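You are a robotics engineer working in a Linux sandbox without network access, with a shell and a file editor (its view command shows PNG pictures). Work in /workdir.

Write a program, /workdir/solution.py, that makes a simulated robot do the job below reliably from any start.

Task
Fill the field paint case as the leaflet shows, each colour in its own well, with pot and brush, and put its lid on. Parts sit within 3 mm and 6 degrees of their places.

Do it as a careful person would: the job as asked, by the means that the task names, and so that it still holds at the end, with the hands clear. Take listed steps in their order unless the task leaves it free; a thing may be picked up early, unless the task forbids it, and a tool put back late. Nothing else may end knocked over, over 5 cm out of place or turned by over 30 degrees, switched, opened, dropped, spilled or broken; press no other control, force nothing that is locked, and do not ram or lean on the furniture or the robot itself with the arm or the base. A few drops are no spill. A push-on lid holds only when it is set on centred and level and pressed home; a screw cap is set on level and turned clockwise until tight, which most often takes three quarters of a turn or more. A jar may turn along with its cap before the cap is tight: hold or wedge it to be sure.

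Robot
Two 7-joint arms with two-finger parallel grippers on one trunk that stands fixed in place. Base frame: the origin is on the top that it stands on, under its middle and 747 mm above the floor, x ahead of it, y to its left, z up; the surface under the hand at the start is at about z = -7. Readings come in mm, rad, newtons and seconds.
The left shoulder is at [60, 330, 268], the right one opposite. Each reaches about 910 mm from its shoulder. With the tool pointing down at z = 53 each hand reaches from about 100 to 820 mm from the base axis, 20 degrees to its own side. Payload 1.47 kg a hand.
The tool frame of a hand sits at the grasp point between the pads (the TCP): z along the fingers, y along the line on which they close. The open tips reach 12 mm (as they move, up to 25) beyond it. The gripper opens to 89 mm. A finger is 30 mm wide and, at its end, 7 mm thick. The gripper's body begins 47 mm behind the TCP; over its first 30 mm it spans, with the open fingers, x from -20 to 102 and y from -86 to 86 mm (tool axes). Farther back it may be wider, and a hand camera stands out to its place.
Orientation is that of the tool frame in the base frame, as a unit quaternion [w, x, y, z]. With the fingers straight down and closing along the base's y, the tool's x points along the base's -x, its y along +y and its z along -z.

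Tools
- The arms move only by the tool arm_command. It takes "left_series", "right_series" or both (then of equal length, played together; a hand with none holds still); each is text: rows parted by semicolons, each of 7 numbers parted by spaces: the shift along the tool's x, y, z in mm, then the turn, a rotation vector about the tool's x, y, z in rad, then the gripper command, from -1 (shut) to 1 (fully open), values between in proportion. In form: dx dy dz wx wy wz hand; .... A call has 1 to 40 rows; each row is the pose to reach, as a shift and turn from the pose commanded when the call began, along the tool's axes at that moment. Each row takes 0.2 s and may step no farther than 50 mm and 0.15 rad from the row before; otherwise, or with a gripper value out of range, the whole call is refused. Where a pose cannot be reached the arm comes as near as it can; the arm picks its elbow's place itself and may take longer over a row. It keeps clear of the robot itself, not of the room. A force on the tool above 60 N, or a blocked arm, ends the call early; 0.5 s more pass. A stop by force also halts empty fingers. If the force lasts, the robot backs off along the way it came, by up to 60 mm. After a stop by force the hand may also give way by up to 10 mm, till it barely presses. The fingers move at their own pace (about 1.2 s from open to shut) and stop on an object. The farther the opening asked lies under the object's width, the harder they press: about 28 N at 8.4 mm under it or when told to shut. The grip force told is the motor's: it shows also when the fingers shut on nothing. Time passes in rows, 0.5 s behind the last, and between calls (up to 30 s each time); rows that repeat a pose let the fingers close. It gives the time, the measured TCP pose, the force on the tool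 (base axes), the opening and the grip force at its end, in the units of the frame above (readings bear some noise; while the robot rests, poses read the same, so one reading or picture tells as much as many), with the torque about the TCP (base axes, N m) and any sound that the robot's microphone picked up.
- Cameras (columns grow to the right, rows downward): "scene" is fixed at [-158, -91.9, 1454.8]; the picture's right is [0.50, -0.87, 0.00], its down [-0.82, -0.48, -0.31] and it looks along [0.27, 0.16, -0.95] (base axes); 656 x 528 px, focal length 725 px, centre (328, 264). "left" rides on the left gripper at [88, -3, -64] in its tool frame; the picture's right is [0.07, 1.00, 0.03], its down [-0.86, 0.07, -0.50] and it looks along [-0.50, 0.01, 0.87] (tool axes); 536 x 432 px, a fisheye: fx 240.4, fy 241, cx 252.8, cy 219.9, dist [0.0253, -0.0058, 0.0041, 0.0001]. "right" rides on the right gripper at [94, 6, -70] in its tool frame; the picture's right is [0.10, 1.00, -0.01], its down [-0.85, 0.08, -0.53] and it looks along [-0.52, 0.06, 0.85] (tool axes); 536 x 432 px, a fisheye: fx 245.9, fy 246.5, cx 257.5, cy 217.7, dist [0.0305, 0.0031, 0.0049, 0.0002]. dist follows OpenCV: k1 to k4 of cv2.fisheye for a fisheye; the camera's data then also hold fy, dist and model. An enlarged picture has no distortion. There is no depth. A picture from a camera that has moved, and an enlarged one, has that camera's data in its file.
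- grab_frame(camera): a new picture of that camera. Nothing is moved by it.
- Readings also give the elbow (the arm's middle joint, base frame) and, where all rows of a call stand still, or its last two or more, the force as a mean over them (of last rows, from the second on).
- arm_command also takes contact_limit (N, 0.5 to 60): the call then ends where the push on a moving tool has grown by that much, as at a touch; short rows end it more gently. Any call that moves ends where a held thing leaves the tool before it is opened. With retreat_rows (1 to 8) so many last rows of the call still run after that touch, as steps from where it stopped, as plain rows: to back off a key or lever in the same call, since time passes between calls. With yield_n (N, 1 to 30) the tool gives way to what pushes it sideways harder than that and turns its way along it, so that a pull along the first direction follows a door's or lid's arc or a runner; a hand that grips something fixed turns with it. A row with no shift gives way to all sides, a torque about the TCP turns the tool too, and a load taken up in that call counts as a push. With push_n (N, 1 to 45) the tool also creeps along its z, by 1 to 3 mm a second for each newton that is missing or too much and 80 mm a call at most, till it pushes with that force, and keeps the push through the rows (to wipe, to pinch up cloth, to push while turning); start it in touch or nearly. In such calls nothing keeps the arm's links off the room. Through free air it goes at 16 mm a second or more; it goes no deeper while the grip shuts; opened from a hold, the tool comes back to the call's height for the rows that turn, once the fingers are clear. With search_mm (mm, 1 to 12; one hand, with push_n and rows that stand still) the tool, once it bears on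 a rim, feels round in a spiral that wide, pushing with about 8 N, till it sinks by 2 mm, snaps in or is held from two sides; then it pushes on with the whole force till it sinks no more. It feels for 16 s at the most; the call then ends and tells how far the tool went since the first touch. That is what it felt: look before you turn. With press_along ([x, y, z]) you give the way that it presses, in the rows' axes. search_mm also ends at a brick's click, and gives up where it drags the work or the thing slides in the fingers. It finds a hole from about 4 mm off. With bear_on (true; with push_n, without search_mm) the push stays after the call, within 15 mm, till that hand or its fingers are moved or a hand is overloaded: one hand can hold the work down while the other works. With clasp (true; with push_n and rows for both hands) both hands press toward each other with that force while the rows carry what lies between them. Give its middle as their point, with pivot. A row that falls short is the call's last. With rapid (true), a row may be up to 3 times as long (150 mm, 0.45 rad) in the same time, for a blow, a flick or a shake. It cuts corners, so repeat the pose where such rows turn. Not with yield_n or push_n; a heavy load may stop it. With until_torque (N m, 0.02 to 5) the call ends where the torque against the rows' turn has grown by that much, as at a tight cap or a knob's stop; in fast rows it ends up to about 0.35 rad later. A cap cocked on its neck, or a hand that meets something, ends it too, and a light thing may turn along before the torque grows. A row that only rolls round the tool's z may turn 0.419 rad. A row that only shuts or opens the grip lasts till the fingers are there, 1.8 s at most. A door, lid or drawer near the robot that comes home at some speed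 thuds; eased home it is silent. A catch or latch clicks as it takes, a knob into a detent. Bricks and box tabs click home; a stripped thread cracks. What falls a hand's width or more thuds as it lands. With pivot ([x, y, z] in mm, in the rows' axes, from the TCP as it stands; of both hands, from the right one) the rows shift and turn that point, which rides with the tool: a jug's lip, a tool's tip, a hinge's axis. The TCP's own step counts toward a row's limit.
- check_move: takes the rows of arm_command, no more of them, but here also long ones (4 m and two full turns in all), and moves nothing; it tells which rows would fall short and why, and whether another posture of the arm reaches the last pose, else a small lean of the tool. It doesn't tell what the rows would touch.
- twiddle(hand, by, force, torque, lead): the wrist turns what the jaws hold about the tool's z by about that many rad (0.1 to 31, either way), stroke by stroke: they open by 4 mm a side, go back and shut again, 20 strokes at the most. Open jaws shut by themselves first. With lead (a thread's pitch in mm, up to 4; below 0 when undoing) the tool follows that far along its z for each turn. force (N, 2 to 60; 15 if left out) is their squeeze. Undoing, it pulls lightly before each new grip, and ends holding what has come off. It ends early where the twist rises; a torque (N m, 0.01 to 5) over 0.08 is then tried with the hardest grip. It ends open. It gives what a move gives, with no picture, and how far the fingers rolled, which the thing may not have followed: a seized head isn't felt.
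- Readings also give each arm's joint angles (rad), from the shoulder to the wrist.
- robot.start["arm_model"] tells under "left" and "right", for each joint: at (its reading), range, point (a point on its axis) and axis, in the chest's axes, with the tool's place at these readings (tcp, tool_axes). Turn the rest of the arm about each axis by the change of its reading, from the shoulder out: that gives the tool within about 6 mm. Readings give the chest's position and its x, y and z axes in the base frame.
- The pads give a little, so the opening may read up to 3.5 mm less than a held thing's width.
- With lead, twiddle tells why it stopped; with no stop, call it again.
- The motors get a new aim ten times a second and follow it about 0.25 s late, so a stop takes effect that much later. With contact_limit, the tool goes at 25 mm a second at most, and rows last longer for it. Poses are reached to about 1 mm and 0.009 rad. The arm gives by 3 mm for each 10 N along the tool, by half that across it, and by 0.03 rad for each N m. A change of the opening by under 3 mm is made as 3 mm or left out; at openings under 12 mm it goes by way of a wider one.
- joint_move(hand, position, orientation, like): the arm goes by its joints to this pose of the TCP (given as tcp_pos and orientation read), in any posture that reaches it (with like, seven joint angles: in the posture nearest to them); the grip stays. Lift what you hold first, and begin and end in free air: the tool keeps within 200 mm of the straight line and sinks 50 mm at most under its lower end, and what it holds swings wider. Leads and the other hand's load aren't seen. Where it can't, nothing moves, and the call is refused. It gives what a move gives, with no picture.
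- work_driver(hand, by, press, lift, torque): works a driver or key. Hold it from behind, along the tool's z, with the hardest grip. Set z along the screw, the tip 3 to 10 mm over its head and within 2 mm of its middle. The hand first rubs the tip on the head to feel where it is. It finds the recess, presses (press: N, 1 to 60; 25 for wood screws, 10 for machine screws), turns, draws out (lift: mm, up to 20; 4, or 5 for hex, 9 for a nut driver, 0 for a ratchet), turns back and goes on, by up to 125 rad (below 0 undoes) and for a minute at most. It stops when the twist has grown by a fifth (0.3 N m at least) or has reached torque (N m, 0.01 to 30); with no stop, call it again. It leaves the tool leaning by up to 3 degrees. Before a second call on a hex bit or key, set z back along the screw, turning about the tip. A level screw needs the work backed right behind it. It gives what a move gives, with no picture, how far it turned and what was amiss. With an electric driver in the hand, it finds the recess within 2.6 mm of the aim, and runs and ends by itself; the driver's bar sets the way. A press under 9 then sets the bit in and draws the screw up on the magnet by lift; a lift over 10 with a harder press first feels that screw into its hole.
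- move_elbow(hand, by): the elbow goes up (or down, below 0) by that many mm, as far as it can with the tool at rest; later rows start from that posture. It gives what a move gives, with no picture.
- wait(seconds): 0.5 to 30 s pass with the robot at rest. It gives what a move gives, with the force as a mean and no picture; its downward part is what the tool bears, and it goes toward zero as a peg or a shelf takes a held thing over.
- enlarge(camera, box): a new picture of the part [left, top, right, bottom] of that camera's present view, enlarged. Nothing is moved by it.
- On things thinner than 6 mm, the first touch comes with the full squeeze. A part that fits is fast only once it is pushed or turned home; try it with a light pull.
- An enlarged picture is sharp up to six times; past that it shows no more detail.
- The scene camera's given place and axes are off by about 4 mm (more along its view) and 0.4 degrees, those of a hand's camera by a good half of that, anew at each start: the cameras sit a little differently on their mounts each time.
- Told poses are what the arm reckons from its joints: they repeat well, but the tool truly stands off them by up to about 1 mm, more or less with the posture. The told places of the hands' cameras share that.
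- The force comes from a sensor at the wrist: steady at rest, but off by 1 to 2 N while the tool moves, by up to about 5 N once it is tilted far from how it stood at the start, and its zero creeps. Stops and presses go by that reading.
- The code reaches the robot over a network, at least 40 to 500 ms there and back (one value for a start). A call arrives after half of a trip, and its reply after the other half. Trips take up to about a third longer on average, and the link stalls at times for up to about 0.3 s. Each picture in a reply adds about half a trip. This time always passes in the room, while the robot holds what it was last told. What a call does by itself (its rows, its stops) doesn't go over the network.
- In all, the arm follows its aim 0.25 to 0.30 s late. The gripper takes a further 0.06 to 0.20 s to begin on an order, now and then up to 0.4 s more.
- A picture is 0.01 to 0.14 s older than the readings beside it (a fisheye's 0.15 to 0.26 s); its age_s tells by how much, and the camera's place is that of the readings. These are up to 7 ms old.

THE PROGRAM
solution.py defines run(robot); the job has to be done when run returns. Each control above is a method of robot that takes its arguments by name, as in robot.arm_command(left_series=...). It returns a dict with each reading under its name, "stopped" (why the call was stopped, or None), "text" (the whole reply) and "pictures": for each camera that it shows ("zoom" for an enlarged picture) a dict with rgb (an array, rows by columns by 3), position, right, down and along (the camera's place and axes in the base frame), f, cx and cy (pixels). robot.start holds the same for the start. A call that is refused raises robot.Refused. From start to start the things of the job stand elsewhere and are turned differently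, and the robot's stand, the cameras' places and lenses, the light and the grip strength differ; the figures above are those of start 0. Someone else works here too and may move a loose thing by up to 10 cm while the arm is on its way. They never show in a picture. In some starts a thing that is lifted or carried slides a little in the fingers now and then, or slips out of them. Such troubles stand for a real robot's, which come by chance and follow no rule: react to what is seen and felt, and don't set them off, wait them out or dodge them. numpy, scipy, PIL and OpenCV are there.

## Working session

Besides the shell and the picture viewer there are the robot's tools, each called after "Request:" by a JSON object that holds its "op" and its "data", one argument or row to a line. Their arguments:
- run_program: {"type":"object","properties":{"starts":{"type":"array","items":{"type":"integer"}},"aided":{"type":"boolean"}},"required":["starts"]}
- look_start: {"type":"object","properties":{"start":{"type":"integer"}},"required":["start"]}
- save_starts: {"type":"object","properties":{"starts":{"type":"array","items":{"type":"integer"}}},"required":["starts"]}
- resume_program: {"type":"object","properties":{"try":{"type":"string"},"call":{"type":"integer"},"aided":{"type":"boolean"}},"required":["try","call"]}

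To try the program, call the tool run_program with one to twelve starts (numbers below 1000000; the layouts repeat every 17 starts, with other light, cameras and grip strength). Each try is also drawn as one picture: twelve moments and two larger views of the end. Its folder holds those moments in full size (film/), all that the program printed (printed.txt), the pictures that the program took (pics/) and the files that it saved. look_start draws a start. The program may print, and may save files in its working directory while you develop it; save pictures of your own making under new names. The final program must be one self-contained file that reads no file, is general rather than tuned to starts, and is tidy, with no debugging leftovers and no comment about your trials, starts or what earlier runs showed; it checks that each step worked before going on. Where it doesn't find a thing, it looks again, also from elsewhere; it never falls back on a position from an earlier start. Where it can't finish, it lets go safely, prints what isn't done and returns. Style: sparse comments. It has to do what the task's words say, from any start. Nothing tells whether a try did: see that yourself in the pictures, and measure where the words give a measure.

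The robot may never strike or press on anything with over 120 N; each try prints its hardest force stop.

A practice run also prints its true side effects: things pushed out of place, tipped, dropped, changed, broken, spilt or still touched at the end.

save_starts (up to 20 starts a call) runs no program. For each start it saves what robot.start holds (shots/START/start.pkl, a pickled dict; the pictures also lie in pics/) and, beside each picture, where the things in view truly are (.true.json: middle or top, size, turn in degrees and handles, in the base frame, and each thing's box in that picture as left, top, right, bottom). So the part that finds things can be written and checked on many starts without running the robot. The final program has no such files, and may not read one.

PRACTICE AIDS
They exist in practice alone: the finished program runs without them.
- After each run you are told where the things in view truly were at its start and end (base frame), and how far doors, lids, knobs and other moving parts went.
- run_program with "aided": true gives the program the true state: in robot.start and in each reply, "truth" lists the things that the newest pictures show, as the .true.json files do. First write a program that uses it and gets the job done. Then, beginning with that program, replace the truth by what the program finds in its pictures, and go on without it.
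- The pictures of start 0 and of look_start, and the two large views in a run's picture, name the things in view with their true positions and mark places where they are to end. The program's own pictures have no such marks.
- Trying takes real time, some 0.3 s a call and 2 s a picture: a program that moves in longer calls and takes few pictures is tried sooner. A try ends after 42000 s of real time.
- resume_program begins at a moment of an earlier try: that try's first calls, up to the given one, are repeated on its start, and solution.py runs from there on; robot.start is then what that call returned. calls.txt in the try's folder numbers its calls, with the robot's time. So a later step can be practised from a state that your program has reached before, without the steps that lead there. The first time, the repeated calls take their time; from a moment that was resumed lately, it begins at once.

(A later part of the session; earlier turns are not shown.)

View /tmp/a.png

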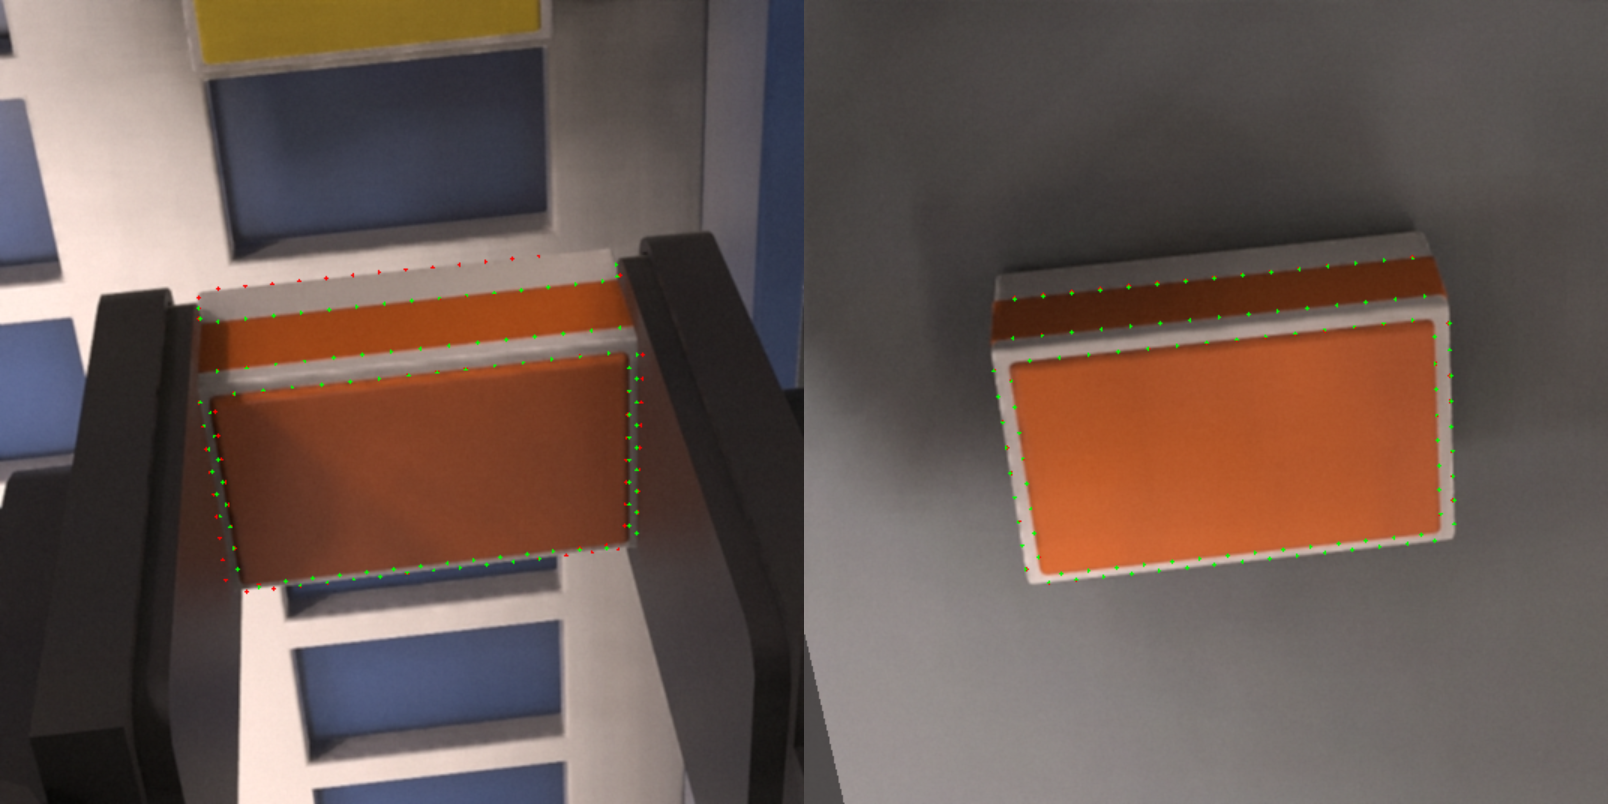

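```bash
cd /workdir && cat src/f_parts.py src/g_room.py
```

```text
# ---------------------------------------------------------------- the parts

Sighting = namedtuple("Sighting", "pose quality view colour")
Grip = namedtuple("Grip", "cost tool width arm spread", defaults=(None, 0.0))
NEARBY = (30, 30, 8, 30, 30, 40)


class Part:
    """A loose thing with its seat in the case's frame."""

    twins = [np.eye(3), about(Z, 180)]
    foot = 4.65
    pitches = range(-30, 61, 10)
    inset, engaged, rise, depth = 1.6, 2.0, 2.6, WELL_DEPTH
    likely, sure, margin = 0.38, 0.5, 12.0
    cell, finest, yaws = 1.0, 0.4, [0]
    push, vantage, looks = 6.0, (0, 0, -35), 1

    def __init__(self, name, scale, outline, boxes, place):
        self.name, self.scale, self.outline = name, scale, outline
        self.boxes = np.array(boxes, float) * scale
        self.low, self.high = self.boxes[:, 0].min(0), self.boxes[:, 1].max(0)
        self.seat = Pose(np.multiply(place, scale))
        self.pose, self.lost = None, True
        self.felt_home = self.seated = False
        self.thickness = min(self.high - self.low)
        self.failed_grips = []

    def surroundings(self, pose):
        return pose(corners(self.low - [self.margin, self.margin, 0], self.high + [self.margin, self.margin, 0]))

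    def guesses(self, view, middle, radius):
        """Poses worth a fit, for a part that stands at the height of middle."""
        return likely_places([view], self.outline, middle[2] - self.low[2], middle - radius, middle + radius,
                             self.cell, self.yaws, 3)

    def fit(self, view, guess, give=NEARBY):
        finest = max(self.finest, 1.1 / view.density(guess.p))
        reaches = [reach for reach in (3 * self.cell, 1.5 * self.cell, 0.7) if reach > finest] + [finest]
        return Sighting(*self.outline.fit([view], guess, reaches, give), view, None)

    def fit_held(self, view, guess, pads):
        seen = self.fit(view, guess)
        if seen.quality > 0.55:
            return seen
        slips = [pads @ Pose([x, 0, z], about(Y, pitch)) @ pads.inv for x, z, pitch in grid((-5, 0, 5), (0, 4), (-15, 0, 15))]
        return best_of(self.fit(view, slip @ guess) for slip in slips)

    def squared(self, seen):
        """The sighting with the part lying flat on a face, if the picture allows that as well."""
        pose = seen.pose
        upward = max([*pose.R.T, *-pose.R.T], key=lambda axis: axis[2])
        R = turn(unit(np.cross(upward, Z)) * np.arccos(min(upward[2], 1.0)))
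        top = pose.p + upward * (abs(upward @ pose.R) @ self.high)
        flat = self.fit(seen.view, Pose(top + R @ (pose.p - top), R @ pose.R), LEVEL)
        return flat if flat.quality > seen.quality - 0.04 else seen

    def crossed(self, sightings):
        return sightings[0]

    def like(self, pose, other):
        """The same placement, turned as nearly like the other as the part's symmetry allows."""
        return min((pose @ Pose(R=twin) for twin in self.twins), key=lambda twin: twin.apart(other)[1])

    def near_seat(self, case, mm, degrees):
        return self.like(self.pose, case @ self.seat).near(case @ self.seat, mm, degrees)

    def sits(self, case):
        return self.near_seat(case, 2.3, 4.0)

    def grips(self, pose, square):
        """Ways to take the part as it lies. Square ones leave its foot free for the seat."""
        options = grid((0, 7, -7), (0, 2, -2, 5, -5), (0, 1, 2, 3)) if square else grid(self.pitches, range(-12, 13, 4), (0, 2.5))
        for cost, handle, half in self.handles(square):
            half = np.multiply(half, self.scale)
            face = grid(np.linspace(-0.9, 0.9, 7), [0], np.linspace(-0.95, 0.95, 20)) * half
            tips = grid((-15, 15), (-half[1] - 9, half[1] + 9), [0])
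            up = Z if square else (pose @ handle).R[2]
            for pitch, shift, back in options:
                pads = Pose(R=FINGERS_DOWN @ about(Y, pitch)) @ Pose(shift * X)
                lean = 180 - (pose @ handle @ pads).tilt
                if lean > 62:
                    continue
                room = (pads(tips) @ up).min() + abs(up) @ half - (self.foot if square else 2.5)
                pads = pads.backed(back - min(room / -(pads.R[:, 2] @ up), 6.0))
                local = pads.inv(face)
                share = np.mean((abs(local[:, 0]) < 14) & (local[:, 2] < 0))
                if share >= (0.25 if square else 0.18):
                    effort = cost + 30 * max(0.0, 0.6 - share) + 0.2 * abs(shift) + back + lean / 8 + square * abs(pitch)
                    yield Grip(effort, handle @ pads.backed(tip_reach(2 * half[1])), 2 * half[1])

    def corner(self, sides):
        return np.r_[sides * self.high[:2], self.low[2]]

    def way_in(self, sides):
        """Poses in the seat's frame: one corner dips in and finds the walls, then the rest follows."""
        corner, (length, width, _) = self.corner(sides), self.high - self.low
        tilt = self.rise * np.array([-sides[1] / width, sides[0] / length, 0])
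        low = self.depth - self.engaged
        for out, height, tilted in ((-self.inset, self.depth + 2.5, 1), (-self.inset, low, 1), (1.0, low, 1),
                                    (1.3, low, 0), (0, -0.5, 0)):
            R = turn(tilted * tilt)
            yield Pose(corner + np.r_[out * sides, height] - R @ corner, R)


class Pan(Part):
    pitches = range(-170, 181, 10)

    def __init__(self, number, scale, colour):
        half = np.array(PAN_SIZE) / 2
        super().__init__(f"pan {number + 1}", scale, pan_outline(scale), [(-half, half)],
                         [*WELLS[number], half[2] - WELL_DEPTH])
        self.colour = colour

    def guesses(self, view, middle, radius):
        patches = even_patches(view, middle[2] + PAN_SIZE[2] * self.scale)
        return [guess for quad in patches for guess in pan_guesses(view, quad, middle[2], self.scale)]

    def fit(self, view, guess, give=NEARBY):
        pose, quality, _, _ = super().fit(view, guess, give)
        if unit(pose.inv(view.camera.p))[2] < -0.3:
            underside = view.colours(pose(grid((-6, 0, 6), (-10, 0, 10), [self.low[2]])))
            is_white = len(underside) and np.median(underside.min(1) - 0.65 * underside.max(1)) > 0
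            quality *= 1.0 if is_white else 0.5
        return Sighting(pose, quality, view, pan_colour(view, pose, self.scale))

    def handles(self, square):
        """Places for the pads: the cost, a frame whose y is the closing line, and half the size there."""
        width, length, height = np.array(PAN_SIZE) / 2
        for spin in (0, 180):
            yield 0, Pose().spun(spin), (width, length, height)
            yield 8, Pose().spun(spin + 90), (length, width, height)
            for side in () if square else (-1, 1):
                yield 25, Pose().spun(spin + side * bearing((length, width))), (4, np.hypot(width, length), height)


class Pot(Part):
    twins = [about(Z, spin) for spin in range(0, 360, 30)]
    foot, likely = 6.5, 0.55

    def __init__(self, scale):
        super().__init__("pot", scale, pot_outline(scale), round_boxes(POT_RADIUS, -POT_HEIGHT / 2, POT_HEIGHT / 2),
                         [*POT_WELL, POT_HEIGHT / 2 - WELL_DEPTH])

    def like(self, pose, other):
        return pose.spun((pose.inv @ other).yaw)

    def corner(self, sides):
        return super().corner(unit(sides))

    def handles(self, square):
        for twin in self.twins:
            yield 0, Pose(R=twin), (8, POT_RADIUS, POT_HEIGHT / 2)


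class Brush(Part):
    twins = [about(X, roll) for roll in (0, 8, -8, 14, -14)]
    foot, pitches = 1.4, (0, 15, -15, 30)
    cell, finest, yaws = 2.0, 2.2, range(0, 180, 6)
    push, looks = 0.0, 3

    def __init__(self, scale, tip_to_pot):
        half = np.array(BRUSH_SIZE) / 2
        super().__init__("brush", scale, brush_outline(scale), [(-half, half)], [*SLOT, half[2] - WELL_DEPTH])
        self.seat = self.seat.spun(0 if tip_to_pot else 180)
        self.ferrule = ferrule_outline(scale)

    def likeness(self, view, pose):
        """How well the colours along the axis agree: a red handle, gold before it and no red behind it."""
        xs = np.arange(-BRUSH_SIZE[0] / 2 - 11, FERRULE + 16, 2.0)
        pixels = view.project(pose(grid(xs, (-3, 0, 3), [0]) * self.scale)).reshape(-1, 3, 2)
        _, green, blue = sample(view.rgb, pixels).mean(1).T
        red = sample(view.red, pixels).max(1) > 35
        agrees = np.where(xs > FERRULE, ~red & (green > 1.35 * blue), red == (xs > -BRUSH_SIZE[0] / 2))
        return np.where(view.shows(pixels[:, 1]), agrees, 0.6).mean()

    def fit(self, view, guess, give=NEARBY):
        """One picture tells neither the height nor the tilt of so thin a thing."""
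        pose = super().fit(view, guess, RESTING).pose
        slid = [pose @ Pose(x * X, about(Z, spin)) for x in sorted(range(-60, 61, 4), key=abs) for spin in (0, 180)]
        seen = super().fit(view, max(slid, key=lambda pose: self.likeness(view, pose)), RESTING)
        return seen._replace(quality=seen.quality * min(1.0, self.likeness(view, seen.pose) / 0.8) ** 3)

    def fit_held(self, view, guess, pads):
        """The jaws shade the handle and keep it straight, but it may slide along itself."""
        slid = (self.ferrule.fit([view], guess @ Pose(x * X), (5, 2.5, 1.2), SLIDING) for x in range(-16, 17, 8))
        return Sighting(*best_of(slid), view, None)

    def squared(self, seen):
        return seen

    def crossed(self, sightings):
        """One sighting out of several from different sides, which fix height and tilt."""
        best = max(sightings, key=lambda seen: seen.quality)
        rays = [unit(seen.pose.p - seen.view.camera.p) for seen in sightings]
        if np.ptp([bearing((ray @ best.pose.R)[:0:-1] * -1) for ray in rays]) < 15:
            return best
        across = [1.01 * np.eye(3) - np.outer(ray, ray) for ray in rays]
        middle = np.linalg.solve(sum(across), sum(weight @ seen.pose.p for weight, seen in zip(across, sightings)))
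        pose, quality = self.outline.fit([seen.view for seen in sightings], Pose(middle, best.pose.R), (8, 4, self.finest))
        note("crossed", len(sightings), pose.p, quality, rel(best.pose, self.like(pose, best.pose)), [round(bearing((ray @ best.pose.R)[:0:-1] * -1)) for ray in rays])
        return best._replace(pose=pose, quality=quality) if quality > self.sure else best

    def like(self, pose, other):
        _, y, z = pose.R.T @ other.R[:, 2]
        return pose @ Pose(R=turn(np.arctan2(-y, z) * X))

    def handles(self, square):
        """The hand's camera tells the brush's place best from the side of its tip."""
        half = 12, BRUSH_SIZE[1] / 2, BRUSH_SIZE[2] / 2
        for x, (spin, cost) in itertools.product(range(-44, 5, 6), ((180, 0), (0, 20))):
            yield cost + abs(x + 8) / 3, Pose(x * self.scale * X).spun(spin), half

    def way_in(self, sides):
        return [Pose(6 * Z), Pose(-0.7 * Z)]


class Lid(Part):
    foot, pitches = 4.0, (0, 15, -15, 30)
    inset, engaged, rise, depth = 2.0, 3.0, 4.5, LID_FOOT - LID_THICK
    cell, yaws = 2.5, range(0, 180, 4)
    push, vantage = 44.0, (-40, 0, -60)

    def __init__(self, scale):
        (x, y), (window_x, window_y) = np.array(CASE_OUTER) / 2, np.array(WINDOW_SIZE) / 2
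        knob = np.array(KNOB_SIZE) / 2
        bars = [(-x, -y, x, -window_y), (-x, window_y, x, y), (-x, -y, -WINDOW_X - window_x, y),
                (WINDOW_X + window_x, -y, x, y), (window_x - WINDOW_X, -y, WINDOW_X - window_x, y)]
        boxes = [([*bar[:2], -LID_FOOT], [*bar[2:], 0]) for bar in bars]
        boxes += [([-x, -y, -LID_FOOT], [x, y, -LID_THICK]), (knob * [-1, -1, 0], knob * [1, 1, 2])]
        super().__init__("lid", scale, lid_outline(scale), boxes, [0, 0, CASE_TOP + LID_THICK])
        self.thickness = KNOB_SIZE[0] * scale

    def sits(self, case):
        """The lid hides the case, but only lies this low with its foot inside the walls."""
        seat, rim = case @ self.seat, corners(self.low, self.high)
        offsets = self.like(self.pose, seat)(rim) - seat(rim)
        return norm(offsets).max() < 8 and abs(offsets[:, 2]).max() < 2.5

    def handles(self, square):
        width, length, height = np.array(KNOB_SIZE) / 2
        for spin in (0, 180):
            yield 0, Pose(height * self.scale * Z).spun(spin + 90), (length, width, height)
            yield 25, Pose(height * self.scale * Z).spun(spin), (width, length, height)


# ---------------------------------------------------------------- the room and the ways through it

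MAST_BOXES = round_boxes(52, -20, 115) + [([-300, -45, 0], [10, 45, 600])]
BASE_BOXES = round_boxes(42, -20, 330)
BASE_BERTH = round_boxes(62, -20, 170) + round_boxes(78, 170, 330)
SIDE_REACH, TALLEST_PART, PILE_HEIGHT = 730.0, 30.0, 90.0
HOVER, SWING_SAG, WIDE_BERTH = 35.0, 50.0, 35.0


class Room:
    """What stands about, as far as it has been seen."""

    def __init__(self, arms):
        self.arms, self.scale = arms, 1.0
        self.case = self.board = self.leaflet = None
        self.parts, self.clutter = [], []
        self.case_in_doubt = True
        self.board_top = self.table_top = 0.0

    def on_board(self, points, margin=0.0):
        return (abs(self.board.inv(points)[..., :2]) < np.multiply(BOARD_SIZE, self.scale) / 2 - margin).all(-1)

    def in_case(self, points):
        return (abs(self.case.inv(points)[..., :2]) < np.multiply(CASE_INNER, self.scale) / 2).all(-1)

    def floor(self, points, margin=0.0):
        outside = np.where(self.on_board(points, margin), self.board_top, self.table_top)
        return np.where(self.in_case(points), self.case.p[2], outside)

    def settled(self, part, seen):
        """The seen pose, rid of such an error in distance as a picture leaves."""
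        pose, ray = seen.pose, seen.pose.p - seen.view.camera.p
        points = pose(grid(*np.linspace(part.low, part.high, 9).T))
        gap, doubt = (points[:, 2] - self.floor(points, 4.0)).min(), (norm(ray) - 170) / 25
        return pose + -gap * ray / ray[2] if -max(doubt, 0.0) < gap < max(doubt, 2.5) else pose

    def tall_things(self, base=BASE_BERTH):
        things = [blocks(MAST_BOXES)] + [blocks(base, Pose(arm.shoulder * [1, 1, 0])) for arm in self.arms]
        return things + ([blocks([SHEET_BOX], self.leaflet)] if self.leaflet else [])

    @property
    def carrier(self):
        return next((arm for arm in self.arms if arm.part), None)

    def other(self, arm):
        return self.arms[arm is self.arms[0]]

    def keep_out(self, arm, headroom=0.0, berth=0.0):
        """What a travelling hand stays out of: the other arm, and all that could lie on the table."""
        top = self.board_top + TALLEST_PART + headroom
        other_arm = round_boxes(62 + berth, -290, -100) + round_boxes(96 + berth, -100, 100)
        things = self.tall_things() + [blocks([([-2e3, -2e3, -99], [2e3, 2e3, top])]),
                                       blocks(other_arm, Pose(self.other(arm).shoulder))]
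        if self.board:
            side = BOARD_SIZE[0] * self.scale / 2 + 50
            things.append(blocks([([side, -900, 0], [2e3, 900, PILE_HEIGHT]),
                                  ([-2e3, -900, 0], [-side, 900, PILE_HEIGHT])], self.board.at_height(self.table_top)))
        return np.concatenate(things + self.part_blocks())

    def place(self, part):
        return self.case @ part.seat if part.seated else part.pose

    def part_blocks(self, without=None):
        left_out = [without] + [arm.part for arm in self.arms]
        return [blocks(part.boxes, self.place(part)) for part in self.parts if not part.lost and part not in left_out]

    def case_walls(self):
        (x, y), (inner_x, inner_y) = np.array(CASE_OUTER) / 2, np.array(CASE_INNER) / 2
        walls = [(-x, -y, x, -inner_y), (-x, inner_y, x, y), (-x, -y, -inner_x, y), (inner_x, -y, x, y)]
        return blocks(self.scale * np.array([([*w[:2], -CASE_FOOT], [*w[2:], CASE_TOP]) for w in walls]), self.case)

    def standing_things(self, without, base=BASE_BERTH):
        return np.concatenate(self.tall_things(base) + self.clutter + self.part_blocks(without) + [self.case_walls()])

    def obstacles(self, without, base=BASE_BOXES):
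        floors = [blocks([([-2e3, -2e3, -99], [2e3, 2e3, self.table_top])])]
        for size, pose in ((BOARD_SIZE, self.board), (CASE_INNER, self.case)):
            x, y = np.multiply(size, self.scale) / 2
            floors.append(blocks([([-x, -y, -30], [x, y, 0])], pose))
        return np.concatenate(floors + [self.standing_things(without, base)])

    def sideways(self, points):
        return abs((self.case or Pose().spun(-90)).inv(points)[..., 0])

    def suits(self, arm, joints):
        """The arm stays over the work area, where there is no wall, and its wrist well above it."""
        pivots, now = arm.forward(joints)[1], arm.forward(arm.joints)[1]
        limit = max(SIDE_REACH if self.case else 0, self.sideways(arm.shoulder) + 45, self.sideways(now).max() + 5)
        return self.sideways(pivots).max() < limit and joints[1] > min(-1.15, arm.joints[1] - 0.02) and pivots[5, 2] > 130

    def reaches(self, arm, *poses):
        return all(joints is not None and self.suits(arm, joints) for joints in map(arm.solve, poses))

    def route(self, arm, goal, by_joints=False):
        """Stops (pose, joint angles) in free air, from above the hand to above the goal; or None."""
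        keep_out = self.keep_out(arm, SWING_SAG if by_joints else 0.0, WIDE_BERTH)

        def above(pose):
            inward = unit((arm.station(arm.front_heading(pose), 400, 0).p - pose.p) * [1, 1, 0])
            for rise, shift in sorted(grid(range(0, 200, 10), (0, 25, 50, 80, 120, 160, 210)), key=sum):
                stop = pose + rise * Z + shift * inward
                if clearance(arm.body(stop), keep_out) >= 6 and (rise + shift == 0 or self.reaches(arm, stop)):
                    return stop
            return None

        def in_front(pose):
            R = about(Z, arm.sense * arm.front_heading(pose) - bearing(pose.p - arm.shoulder))
            return Pose(arm.shoulder - R @ arm.shoulder, R) @ pose

        def along(postures, step):
            for start, end in zip(postures, postures[1:]):
                count = int((abs(end - start) * [1, 1, 1, 0.7, 0.5, 0.5, 0.3]).max() / step) + 1
                yield from ((arm.forward(joints)[0], joints) for joints in np.linspace(start, end, count + 1)[1:])

        first, last = above(arm.aim) or arm.aim.at_height(max(arm.aim.p[2], self.board_top + 130)), above(goal)
        if last is None or not self.reaches(arm, last, goal):
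            return None
        start = arm.joints if first.near(arm.aim, 1, 1) or arm.solve(first) is None else arm.solve(first)
        least = min(3.0, clearance(arm.body(first), keep_out) - 1)
        detours = ([end + 50 * Z for end in (first, last)], [in_front(end) for end in (first, last)],
                   [arm.station(arm.front_heading(end), 400, 220) for end in (first, last)])
        longest = [detours[1][0], *detours[2], detours[1][1]]
        for between in [[]] + [some for both in detours for some in (both[1:], both[:1], both)] + [longest]:
            postures = [start] + [arm.solve(stop) for stop in (*between, last)]
            if all(joints is not None for joints in postures) and all(
                    self.suits(arm, joints) and clearance(arm.body(pose), keep_out) >= least
                    for pose, joints in along(postures, 0.05)):
                stops = list(along(postures, 1.2 if by_joints else 0.1))
                return [(first, start), *stops[:-1], (last, postures[-1])]
        return None


def strain(arm, pose):
    """A cost for turning the wrist far from mid-range."""
    return (wrap(pose.yaw - arm.outward(pose.p)) / 55) ** 2


class Planner:
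    """Chooses grips, and the poses in which held parts are let go."""

    def __init__(self, room):
        self.room = room

    def fits(self, obstacles, tool, grip, margin, least):
        fingers = np.array(finger_boxes(grip.width, grip.spread)) + margin * np.array([-X - Y, X + Y])
        return clearance(blocks([*fingers, *HAND_BOXES], tool), obstacles, 2.0) >= least

    def open_grips(self, part, pose, square):
        """The grips that a hand can take, cheapest first."""
        room, options = self.room, []
        obstacles = room.obstacles(part, BASE_BERTH if square else BASE_BOXES)
        for grip, arm in itertools.product(part.grips(pose, square), room.arms):
            tool = pose @ grip.tool
            outside = abs(room.board.inv(tool([110, 0, -70]))[0]) - BOARD_SIZE[0] * room.scale / 2
            failures = sum(arm is other and tool.near(failed, 12, 15) for other, failed in part.failed_grips)
            cost = strain(arm, tool) + max(0.0, outside - 50) / 10 + norm(tool.p - arm.shoulder) / 100 + 20 * failures
            for spread, risk in ((8.0, 0), (5.0, 3), (3.0, 12), (2.0, 25)) if failures < 2 else ():
                options.append(grip._replace(cost=grip.cost + cost + risk, arm=arm, spread=spread))
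        out_of_reach, given = Counter(), set()
        for grip in sorted(options, key=lambda grip: grip.cost):
            tool = pose @ grip.tool
            kind = grip.arm, tool.R.round(2).tobytes()
            if out_of_reach[kind] < 5 and (grip.arm, grip.tool) not in given \
                    and self.fits(obstacles, tool, grip, 0.7 * (grip.spread - 3), 0.8):
                given.add((grip.arm, grip.tool))
                if room.reaches(grip.arm, tool, tool.backed(HOVER)):
                    yield grip
                else:
                    out_of_reach[kind] += 1

    def seating(self, arm, part, held, width):
        """The cost of putting the part in when it is held so, and its pose in the case; or None."""
        room, options = self.room, []
        things = room.standing_things(part)
        hand = finger_boxes(width - 6, 4.0) + HAND_BOXES
        for twin in part.twins:
            place = part.seat @ Pose(R=twin)
            tool = room.case @ place @ held.inv
            tips = tool(grid((-15, 15), (-width / 2 - 9, width / 2 + 9), [tip_reach(width)]))
            short = room.case.p[2] + 0.7 - tips[:, 2].min()
            if short > (5.5 if isinstance(part, Brush) else 1.3):
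                continue
            place, tool = place + max(short, 0) * Z, tool + max(short, 0) * Z
            spare = clearance(blocks(hand, tool), things, 3.0)
            if spare > -0.5 and room.reaches(arm, tool, tool + HOVER * Z):
                cramp = max(0.0, abs(norm((tool.p - arm.shoulder)[:2]) - 455) - 205) / 5
                at_hand = arm.part is part and arm.aim.near(tool, 90, 20)
                options.append((strain(arm, tool) + cramp + 2 * (3 - spare) + (180 - tool.tilt) - 5 * at_hand, place))
        return min(options, key=lambda option: option[0], default=None)

    def direct_grips(self, part, pose):
        """The grips with which the part can go straight to its seat, best first."""
        waiting = []
        for grip in self.open_grips(part, pose, True):
            while waiting and waiting[0].cost <= grip.cost:
                yield waiting.pop(0)
            seating = self.seating(grip.arm, part, part.like(grip.tool.inv, Pose(R=FINGERS_DOWN)), grip.width)
            if seating:
                waiting = sorted(waiting + [grip._replace(cost=grip.cost + seating[0])], key=lambda grip: grip.cost)
        yield from waiting

    def grips_for(self, part):
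        yield from self.direct_grips(part, part.pose)
        usable = {}
        for grip in self.open_grips(part, part.pose, False):
            kind = grip.arm, grip.tool.R.round(2).tobytes()
            if kind not in usable:
                usable[kind] = any(self.stopovers(grip.arm, part, grip.tool.inv, grip.width))
            if usable[kind]:
                yield grip

    def free_spots(self, part):
        room = self.room
        radius = norm(part.high[:2])
        spots = room.board(grid(np.arange(-350, 351, 25), np.arange(-125, 126, 25), [0]))
        spots = spots[room.on_board(spots, min(radius + 15, 60)) & ~room.in_case(spots)]
        things, taken = room.standing_things(part), []
        for spot in sorted(spots, key=lambda spot: norm(spot - part.pose.p)):
            if all(norm(spot - other) > 45 for other in taken) and \
                    clearance(blocks(round_boxes(max(radius, 45), 0, 40), Pose(spot)), things) > 0:
                taken.append(spot)
                yield spot

    def stopovers(self, arm, part, held, width):
        """Tool poses that set the part on the board, better placed for the next grip."""
        def tilt(pitch):
            return Pose(R=FINGERS_DOWN @ about(Y, pitch) @ held.R).tilt

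        pitch = min(range(-20, 51, 2), key=tilt)
        upright = tilt(pitch) < 32
        if not upright:
            pitch = min(range(-20, 61, 2), key=lambda pitch: abs(tilt(pitch) - 90))
            if part.pose.tilt < 120 or abs(tilt(pitch) - 90) > 12:
                return
        room, hand = self.room, finger_boxes(width, 6.0) + HAND_BOXES
        things = room.standing_things(part)
        second_best = []
        for spot, yaw in itertools.product(self.free_spots(part), (0, 45, -45, 90, -90, 135, -135)):
            lying = Pose(spot, about(Z, arm.outward(spot) + yaw) @ FINGERS_DOWN @ about(Y, pitch) @ held.R)
            lying += (spot[2] - lying(corners(part.low, part.high))[:, 2].min()) * Z
            tool = lying @ held.inv
            if norm((spot - arm.shoulder)[:2]) > 250 and clearance(blocks(hand, tool), things) > 6 \
                    and room.reaches(arm, tool, tool + 45 * Z, tool.backed(HOVER)):
                if not upright or any(self.direct_grips(part, lying.levelled().at_height(spot[2] - part.low[2]))):
                    yield tool
                elif len(second_best) < 12:
                    second_best.append(tool)
                else:
                    break
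        yield from reversed(second_best)
```

```bash
cd /workdir && cat src/a_core.py src/b_view.py src/d_shapes.py
```

```text
"""Fill the field paint case as its leaflet shows and put the lid on.

Lengths are in mm. Shapes are nominal; their common scale is measured on the case.
"""
import itertools
from collections import Counter, namedtuple
from contextlib import suppress
from functools import cached_property

import cv2
import numpy as np
from scipy.optimize import least_squares, linear_sum_assignment
from scipy.spatial.transform import Rotation

X, Y, Z = np.eye(3)
FINGERS_DOWN = np.diag([-1.0, 1.0, -1.0])
FULL_GAP = 88.8


class Trouble(Exception):
    """A step did not work, and may be tried again."""


class GiveUp(Exception):
    """Trying the same step again is of no use."""


# ---------------------------------------------------------------- geometry

def turn(vector):
    return cv2.Rodrigues(np.asarray(vector, float))[0]


def about(axis, degrees):
    return turn(axis * np.radians(degrees))


def turn_vector(matrix):
    return Rotation.from_matrix(matrix).as_rotvec()


def norm(vectors):
    return np.linalg.norm(vectors, axis=-1)


def unit(vectors):
    return vectors / np.maximum(norm(vectors), 1e-9)[..., None]


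def wrap(degrees):
    return (degrees + 180) % 360 - 180


def bearing(vector):
    return np.degrees(np.arctan2(vector[1], vector[0]))


def grid(*values):
    return np.array(list(itertools.product(*values)), float)


def corners(low, high):
    return grid(*zip(low, high))


class Pose:
    def __init__(self, p=(0, 0, 0), R=np.eye(3)):
        self.p, self.R = np.array(p, float), R

    def __call__(self, points):
        return np.asarray(points, float) @ self.R.T + self.p

    def __matmul__(self, other):
        return Pose(self(other.p), self.R @ other.R)

    def __add__(self, shift):
        return Pose(self.p + shift, self.R)

    @property
    def inv(self):
        return Pose(-self.p @ self.R, self.R.T)

    @property
    def yaw(self):
        return bearing(self.R[:, 1]) - 90

    @property
    def tilt(self):
        return np.degrees(np.arccos(np.clip(self.R[2, 2], -1, 1)))

    def levelled(self):
        return Pose(self.p, about(Z, self.yaw))

    def spun(self, degrees):
        return Pose(self.p, self.R @ about(Z, degrees))

    def backed(self, length):
        return self + -length * self.R[:, 2]

    def at_height(self, z):
        return Pose([*self.p[:2], z], self.R)

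    def apart(self, other):
        """Distance in mm and angle in degrees."""
        return norm(other.p - self.p), np.degrees(norm(turn_vector(self.R.T @ other.R)))

    def near(self, other, mm, degrees):
        length, angle = self.apart(other)
        return length <= mm and angle <= degrees

    def toward(self, other, part):
        return Pose(self.p + part * (other.p - self.p), self.R @ turn(part * turn_vector(self.R.T @ other.R)))


def steps(start, goals, mm=40.0, degrees=8.0):
    path = []
    for goal in goals:
        length, angle = start.apart(goal)
        count = max(1, int(np.ceil(max(length / mm, angle / degrees))))
        path += [start.toward(goal, (k + 1) / count) for k in range(count)]
        start = goal
    return path


def tip_reach(gap):
    """How far the finger tips stand beyond the TCP; they swing on 55 mm links."""
    return np.sqrt(55.0 ** 2 - (35.5 - (FULL_GAP - gap) / 2) ** 2) - 30.0


def finger_boxes(gap, spread=0.0):
    """The room that the fingers take at this gap, and while each opens by spread."""
    tip, half = tip_reach(gap), gap / 2
    boxes = []
    for side in (-1, 1):
        for width, thick, back, front in ((15, 7, 8, 0), (15, 14, 38, 8), (16, 20, 52, 38), (17, 34, 75, 52)):
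            inner, outer = sorted((side * half, side * (half + thick + spread)))
            boxes.append(([-width, inner, tip - back], [width, outer, tip - front]))
    return boxes


PALM_BOX = ([-24, -58, -80], [24, 58, -45])
HAND_BOXES = [PALM_BOX, ([-42, -62, -150], [42, 62, -78]), ([-48, -48, -290], [48, 48, -150]),
              ([70, -30, -108], [126, 30, -52]), ([30, -14, -138], [84, 14, -76])]


def blocks(boxes, pose=Pose()):
    """Boxes (low, high) of that frame, each as its middle, half size and three axes."""
    low, high = np.array(boxes, float).transpose(1, 0, 2)
    axes = np.tile(pose.R.T, (len(low), 1, 1))
    return np.concatenate([pose((low + high) / 2)[:, None], (high - low)[:, None] / 2, axes], 1)


def round_boxes(radius, low, high):
    return [([-a * radius, -b * radius, low], [a * radius, b * radius, high])
            for a, b in ((1, 0.45), (0.8, 0.8), (0.45, 1))]


def clearance(first, second, most=20.0):
    """A lower bound on the distance between two sets of blocks; below 0 where they overlap."""
    def gaps(a, b, axes):
        extent = sum((abs(axes @ block[:, 2:].transpose(0, 2, 1)) * block[:, 1:2]).sum(2) for block in (a, b))
        return (abs((axes * (a[:, :1] - b[:, :1])).sum(2)) - extent).max(1)

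    a, b = np.repeat(first, len(second), 0), np.tile(second, (len(first), 1, 1))
    by_faces = gaps(a, b, np.concatenate([a[:, 2:], b[:, 2:]], 1))
    close = by_faces < most
    a, b = a[close], b[close]
    by_edges = gaps(a, b, unit(np.cross(a[:, 2:, None], b[:, None, 2:]).reshape(-1, 9, 3) + 1e-6))
    return np.maximum(by_faces[close], by_edges).min(initial=most)


# ---------------------------------------------------------------- pictures and outlines

class View:
    """An enlarged (pinhole) picture with the camera's and the tool's pose."""

    def __init__(self, picture, camera, tool):
        self.rgb = cv2.GaussianBlur(np.asarray(picture["rgb"], np.float32), (0, 0), 0.7)
        self.camera, self.tool, self.f = camera, tool, picture["f"]
        self.centre = np.array([picture["cx"], picture["cy"]]) - 0.5
        self.hidden = np.zeros(self.rgb.shape[:2], np.uint8)

    @cached_property
    def white(self):
        return self.rgb.min(2)

    @cached_property
    def bright(self):
        return 100 * np.log(self.rgb[..., :2].mean(2) + 20)

    @cached_property
    def blue(self):
        return self.rgb[..., 2] - 0.92 * self.rgb[..., 0]

    @cached_property
    def red(self):
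        return 200 * np.maximum(self.rgb[..., 0] - 1.3 * self.rgb[..., 1], 0) / (self.rgb[..., 0] + 60)

    @cached_property
    def gold(self):
        return 200 * np.maximum(self.rgb[..., 1] - 1.2 * self.rgb[..., 2], 0) / (self.rgb[..., 1] + 150)

    @cached_property
    def warm(self):
        return 200 * (self.rgb[..., 0] - self.rgb[..., 2]) / (self.rgb[..., 0] + self.rgb[..., 2] + 20)

    def project(self, points, camera=None):
        local = (camera or self.camera).inv(points)
        return local[..., :2] / np.maximum(local[..., 2:], 1.0) * self.f + self.centre

    def rays(self, pixels):
        flat = (np.asarray(pixels, float) - self.centre) / self.f
        return np.concatenate([flat, np.ones_like(flat[..., :1])], -1) @ self.camera.R.T

    def on_level(self, pixels, z):
        rays = self.rays(pixels)
        return self.camera.p + rays * (z - self.camera.p[2]) / np.minimum(rays[..., 2:], -0.05)

    def density(self, points):
        """Pixels per mm at these points."""
        return self.f / np.maximum(self.camera.inv(points)[..., 2], 20.0)

    def hide(self, points, margin=2.0):
        hull = cv2.convexHull(np.clip(self.project(points), -4000, 4000).astype(np.int32))
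        cv2.fillConvexPoly(self.hidden, hull, 1)
        cv2.polylines(self.hidden, [hull], True, 1, max(1, int(2 * margin * self.density(points.mean(0)))))

    def hide_boxes(self, boxes, pose, margin=2.0):
        for box in boxes:
            self.hide(pose(corners(*box)), margin)

    def shows(self, pixels):
        at = np.round(pixels).astype(int)
        inside = np.clip(at, 0, np.array(self.hidden.shape[::-1]) - 1)
        return (at == inside).all(-1) & (self.hidden[inside[..., 1], inside[..., 0]] == 0)

    def colours(self, points):
        pixels = self.project(points)
        return sample(self.rgb, pixels[None])[0][self.shows(pixels)]


def sample(image, pixels):
    pixels = pixels.astype(np.float32)
    return cv2.remap(image, pixels[..., 0], pixels[..., 1], cv2.INTER_LINEAR, borderMode=cv2.BORDER_REPLICATE)


def rectangle(size, centre=(0, 0), step=3.0, trim=1.5):
    """Points along a level rectangle, each with its outward normal."""
    half = np.array([*size, 0]) / 2
    for out in (X, Y, -X, -Y):
        along = np.cross(Z, out)
        length = abs(half @ along) - trim
        for t in np.linspace(-length, length, max(2, int(2 * length / step) + 1)):
            yield np.array([*centre, 0]) + out * half + t * along, out


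def circle(radius, centre=(0, 0), count=36):
    for k in range(count):
        out = about(Z, 360 * k / count) @ X
        yield np.array([*centre, 0]) + radius * out, out


FREE = (30, 30, 30, 40, 40, 40)
LEVEL = (30, 30, 30, 0.01, 0.01, 40)
RESTING = (30, 30, 0.01, 0.01, 0.01, 40)
SLIDING = (30, 30, 0.01, 0.01, 0.01, 0.01)


class Outline:
    """The edges of a thing, as steps in one feature of the picture."""

    def __init__(self, feature, scale, contrast=5.0, signed=True):
        self.feature, self.scale, self.contrast, self.signed = feature, scale, contrast, signed
        self.rows = []

    def add(self, point, along, rise, *faces):
        """The feature grows toward rise; each face (normal, least cosine) has to look at the camera."""
        faces = [*faces, (Z, -2), (Z, -2)][:2]
        self.rows.append(np.hstack([point * self.scale, along, rise, *faces[0], *faces[1]]))

    def level_edge(self, point, out, z, rise, *faces):
        self.add(point + z * Z, np.cross(Z, out), rise, *faces)

    def wall(self, ring, facing, rise, z_seen, z_unseen):
        """An upright wall bounds the feature at one height if it is seen, else at another."""
        for point, out in ring:
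            self.level_edge(point, out, z_seen, rise * out, (facing * out, 0))
            self.level_edge(point, out, z_unseen, rise * out, (-facing * out, 0))

    @cached_property
    def table(self):
        return np.array(self.rows)

    def visible(self, eye):
        rows = self.table
        look = unit(eye - rows[:, :3])
        rows = rows[((look * rows[:, 9:12]).sum(1) > rows[:, 12]) & ((look * rows[:, 13:16]).sum(1) > rows[:, 16])]
        return rows[:, :3], rows[:, 3:6], rows[:, 6:9]

    def match(self, view, pose, reach):
        """Model points, the edge pixels found for them, the edges' normals, and how many were sought."""
        points, along, rise = self.visible(pose.inv(view.camera.p))
        pixels = view.project(pose(points))
        shown = view.shows(pixels)
        points, along, rise, pixels = points[shown], along[shown], rise[shown], pixels[shown]
        if not len(points):
            return points, pixels, pixels, 0
        normals = unit(view.project(pose(points + 0.1 * along)) - pixels)[:, ::-1] * [-1, 1]
        normals *= np.sign(((view.project(pose(points + 0.1 * rise)) - pixels) * normals).sum(1))[:, None]
        span = np.clip(reach * view.density(pose(points)), 1.6, 60)[:, None]
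        offsets = np.arange(-np.ceil(span.max()) - 2, np.ceil(span.max()) + 2.1, 0.5)
        lines = pixels[:, None] + offsets[:, None] * normals[:, None]
        beside = 1.5 * normals[:, None, ::-1] * [-1, 1]
        values = sum(sample(getattr(view, self.feature), lines + k * beside) for k in (-1, 0, 1)) / 3
        slope = values[:, 4:] - values[:, :-4]
        slope = slope if self.signed else abs(slope)
        before, here, after, offsets = slope[:, :-2], slope[:, 1:-1], slope[:, 2:], offsets[3:-3]
        peak = (here >= before) & (here > after) & (here > self.contrast) & (abs(offsets) <= span)
        worth = here * (peak & view.shows(lines[:, 3:-3])) * (1 - 0.5 * (offsets / span) ** 2)
        best = np.arange(len(points)), worth.argmax(1)
        bend = np.minimum(before[best] - 2 * here[best] + after[best], -1e-6)
        shift = offsets[best[1]] + 0.25 * (before[best] - after[best]) / bend
        found = worth[best] > 0
        return points[found], (pixels + shift[:, None] * normals)[found], normals[found], len(points)

    def fit(self, views, guess, reaches, give=FREE, fewest=20):
        """The pose that lays the edges on the pictures, and the share of them that is borne out.

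        give tells how freely the pose may leave the guess: mm along, degrees about the base axes.
        """
        pose = guess
        stiffness = np.diag(1 / np.r_[give[:3], np.radians(give[3:])] ** 2)
        for reach in reaches:
            matches = [(view, *self.match(view, pose, reach)) for view in views]
            if sum(len(match[1]) for match in matches) < fewest:
                return guess, 0.0
            for _ in range(4):
                misses, slopes, pixel = map(np.concatenate, zip(*(edge_misses(pose, *m[:4]) for m in matches)))
                weights = 1 / (1 + (misses / np.maximum(reach / 4, 0.4 * pixel)) ** 2)
                drift = np.r_[pose.p - guess.p, cv2.Rodrigues(pose.R @ guess.R.T)[0].ravel()]
                change = -np.linalg.solve((slopes.T * weights) @ slopes + stiffness,
                                          slopes.T @ (weights * misses) + stiffness @ drift)
                pose = Pose(pose.p + change[:3], turn(change[3:]) @ pose.R)
        close = (abs(misses) < 0.4 * reaches[-1] + 0.5 * pixel).sum()
        return pose, close / (sum(match[4] for match in matches) + fewest)


def edge_misses(pose, view, points, pixels, normals):
    """Misses across the edges in mm, their slopes by shift and turn, and the size of a pixel."""
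    world = pose(points)
    projected = view.project(world)
    pixel = 1 / view.density(world)
    depthward = -((projected - view.centre) * normals).sum(1) / view.f
    push = np.c_[normals, depthward] @ view.camera.R.T
    return ((projected - pixels) * normals).sum(1) * pixel, np.c_[push, np.cross(world - pose.p, push)], pixel


# ---------------------------------------------------------------- the shapes

# Case frame: origin on the white insert, x toward the pot's well, y toward the first row.
CASE_OUTER, CASE_INNER = (246.0, 155.2), (236.8, 146.0)
CASE_TOP, CASE_FOOT, WELL_DEPTH = 17.6, 8.7, 3.4
WELL_SIZE = (21.05, 32.2)
WELLS = [(-97.58 + 26.52 * k, y) for y in (40.81, -9.28) for k in range(6)]
SLOT, SLOT_SIZE = (-31.56, -50.0), (125.2, 11.66)
POT_WELL = (84.24, 15.25)
BOARD_SIZE, BOARD_THICK = (757.0, 312.5), 10.5
# Pans, pot and brush have their origin in the middle; the brush's x runs to its tip.
PAN_SIZE, CAKE_SIZE = (20.8, 32.05, 11.85), (18.75, 29.95)
BAND_LOW, BAND_HIGH, PAN_RIM = -1.45, 4.0, 5.2
POT_RADIUS, POT_BORE, POT_HEIGHT = 18.9, 16.0, 20.0
BRUSH_SIZE, HANDLE_RADIUS = (124.2, 11.3, 11.3), 5.25
FERRULE, FERRULE_END, TUFT_RADIUS = 21.2, 42.6, 3.6
# Lid frame: origin on top of the frame, under the knob.
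LID_THICK, LID_FOOT = 4.3, 10.0
WINDOW_SIZE, WINDOW_X = (92.95, 127.15), 62.48
KNOB_SIZE = (15.1, 41.35, 19.0)
# The leaflet's picture from above, and the sheet about its middle.
PLAN_SCALE, PRINT_PALENESS = 0.44, 1.25
SHEET_BOX = ([-360, -70, -150], [90, 270, 6])


def case_outline(scale, filled=()):
    """Filled holds the seats (their places) whose edges are covered."""
    outline = Outline("blue", scale)
    holes = {well: rectangle(WELL_SIZE, well, 4) for well in WELLS}
    holes[SLOT], holes[POT_WELL] = rectangle(SLOT_SIZE, SLOT, 4), circle(POT_RADIUS, POT_WELL)
    for place, ring in holes.items():
        if all(norm(seat - place) > 5 for seat in filled):
            outline.wall(ring, -1, -1, -WELL_DEPTH, 0)
    for point, out in rectangle(CASE_INNER, step=7, trim=12):
        outline.level_edge(point, out, CASE_TOP, out, (out, -0.25))
        outline.level_edge(point, out, 0, out, (-out, 0.55))
    for point, out in rectangle(CASE_OUTER, step=5, trim=5):
        outline.level_edge(point, out, CASE_TOP, -out, (-out, 0))
        outline.level_edge(point, out, 1 - CASE_FOOT, -out, (out, 0))
    return outline


def lid_outline(scale):
    outline = Outline("blue", scale)
    outline.wall(rectangle(CASE_OUTER, step=5, trim=5), 1, -1, -LID_THICK, 0)
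    for side in (-1, 1):
        outline.wall(rectangle(WINDOW_SIZE, (side * WINDOW_X, 0), 5, 3), -1, 1, -0.5, 0)
    return outline


def board_outline(scale):
    outline = Outline("warm", scale, 3.0)
    for point, out in rectangle(BOARD_SIZE, step=8, trim=5):
        outline.level_edge(point, out, 0, out)
    return outline


def pan_outline(scale):
    outline = Outline("white", scale, 4.0)
    half = np.array(PAN_SIZE) / 2
    bottom = 0.3 - half[2]
    for point, out in rectangle(CAKE_SIZE, step=2):
        outline.level_edge(point, out, PAN_RIM, out, (Z, 0.2), (out, -0.3))
        outline.level_edge(point, out, PAN_RIM + 0.35, out, (Z + 0.75 * out, 0), (-out, 0.3))
    for point, out in rectangle(PAN_SIZE[:2], step=2):
        outline.level_edge(point - 0.05 * out, out, PAN_RIM, -out, (Z + 0.75 * out, 0), (-out, 0))
        outline.level_edge(point, out, PAN_RIM, -Z, (-Z, 0), (out, 0.4))
        outline.level_edge(point + 0.2 * out, out, BAND_HIGH, Z - out, (Z, 0.5), (out, 0))
        outline.level_edge(point + 0.2 * out, out, BAND_HIGH, Z, (-Z, -0.5), (out, 0.4))
        outline.level_edge(point + 0.2 * out, out, BAND_LOW, -Z, (out, 0.3))
        outline.level_edge(point, out, bottom, Z, (Z, 0), (out, 0.6))
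        outline.level_edge(point, out, bottom, -out, (-Z, 0.2), (-out, 0))
    for out, side in itertools.product((X, Y, -X, -Y), (-1, 1)):
        end = side * np.cross(Z, out)
        for z in np.linspace(bottom + 0.8, BAND_LOW - 0.8, 3):
            outline.add((out + end) * half + z * Z, Z, -end, (out, 0.6), (-end, 0))
    return outline


def pot_outline(scale):
    outline = Outline("bright", scale, 2.5, signed=False)
    for radius in (POT_RADIUS, POT_BORE):
        for point, out in circle(radius, count=72):
            outline.level_edge(point, out, POT_HEIGHT / 2 - 0.7, out)
    return outline


def brush_outline(scale):
    """The red handle: its silhouette, its end and its border with the ferrule."""
    outline = Outline("red", scale, 6.0)
    end, radius = BRUSH_SIZE[0] / 2, HANDLE_RADIUS
    for angle in range(0, 360, 10):
        out = about(X, angle) @ Z
        for x in np.arange(8 - end, FERRULE - 2, 1.5):
            outline.add(x * X + radius * out, X, -out, (out, -0.087), (-out, -0.087))
        outline.add(FERRULE * X + radius * out, np.cross(X, out), -X, (out, 0.55))
        outline.add(-end * X + 0.62 * radius * out, np.cross(X, out), X, (out, 0.55), (X, 0))
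        outline.add(-end * X + 0.62 * radius * out, np.cross(X, out), X, (-out, 0.55), (-X, 0.5))
    return outline


def ferrule_outline(scale):
    outline = Outline("gold", scale, 4.0)
    for angle in range(0, 360, 10):
        out = about(X, angle) @ Z
        for x in np.arange(FERRULE + 2, FERRULE_END - 1, 1.5):
            radius = np.interp(x, (FERRULE + 11, FERRULE_END), (HANDLE_RADIUS, TUFT_RADIUS))
            outline.add(x * X + radius * out, X, -out, (out, -0.087), (-out, -0.087))
    for angle in range(0, 360, 4):
        out = about(X, angle) @ Z
        outline.add(FERRULE * X + HANDLE_RADIUS * out, np.cross(X, out), X, (out, 0.4))
        outline.add(FERRULE_END * X + TUFT_RADIUS * out, np.cross(X, out), -X, (out, 0.4))
    return outline
```

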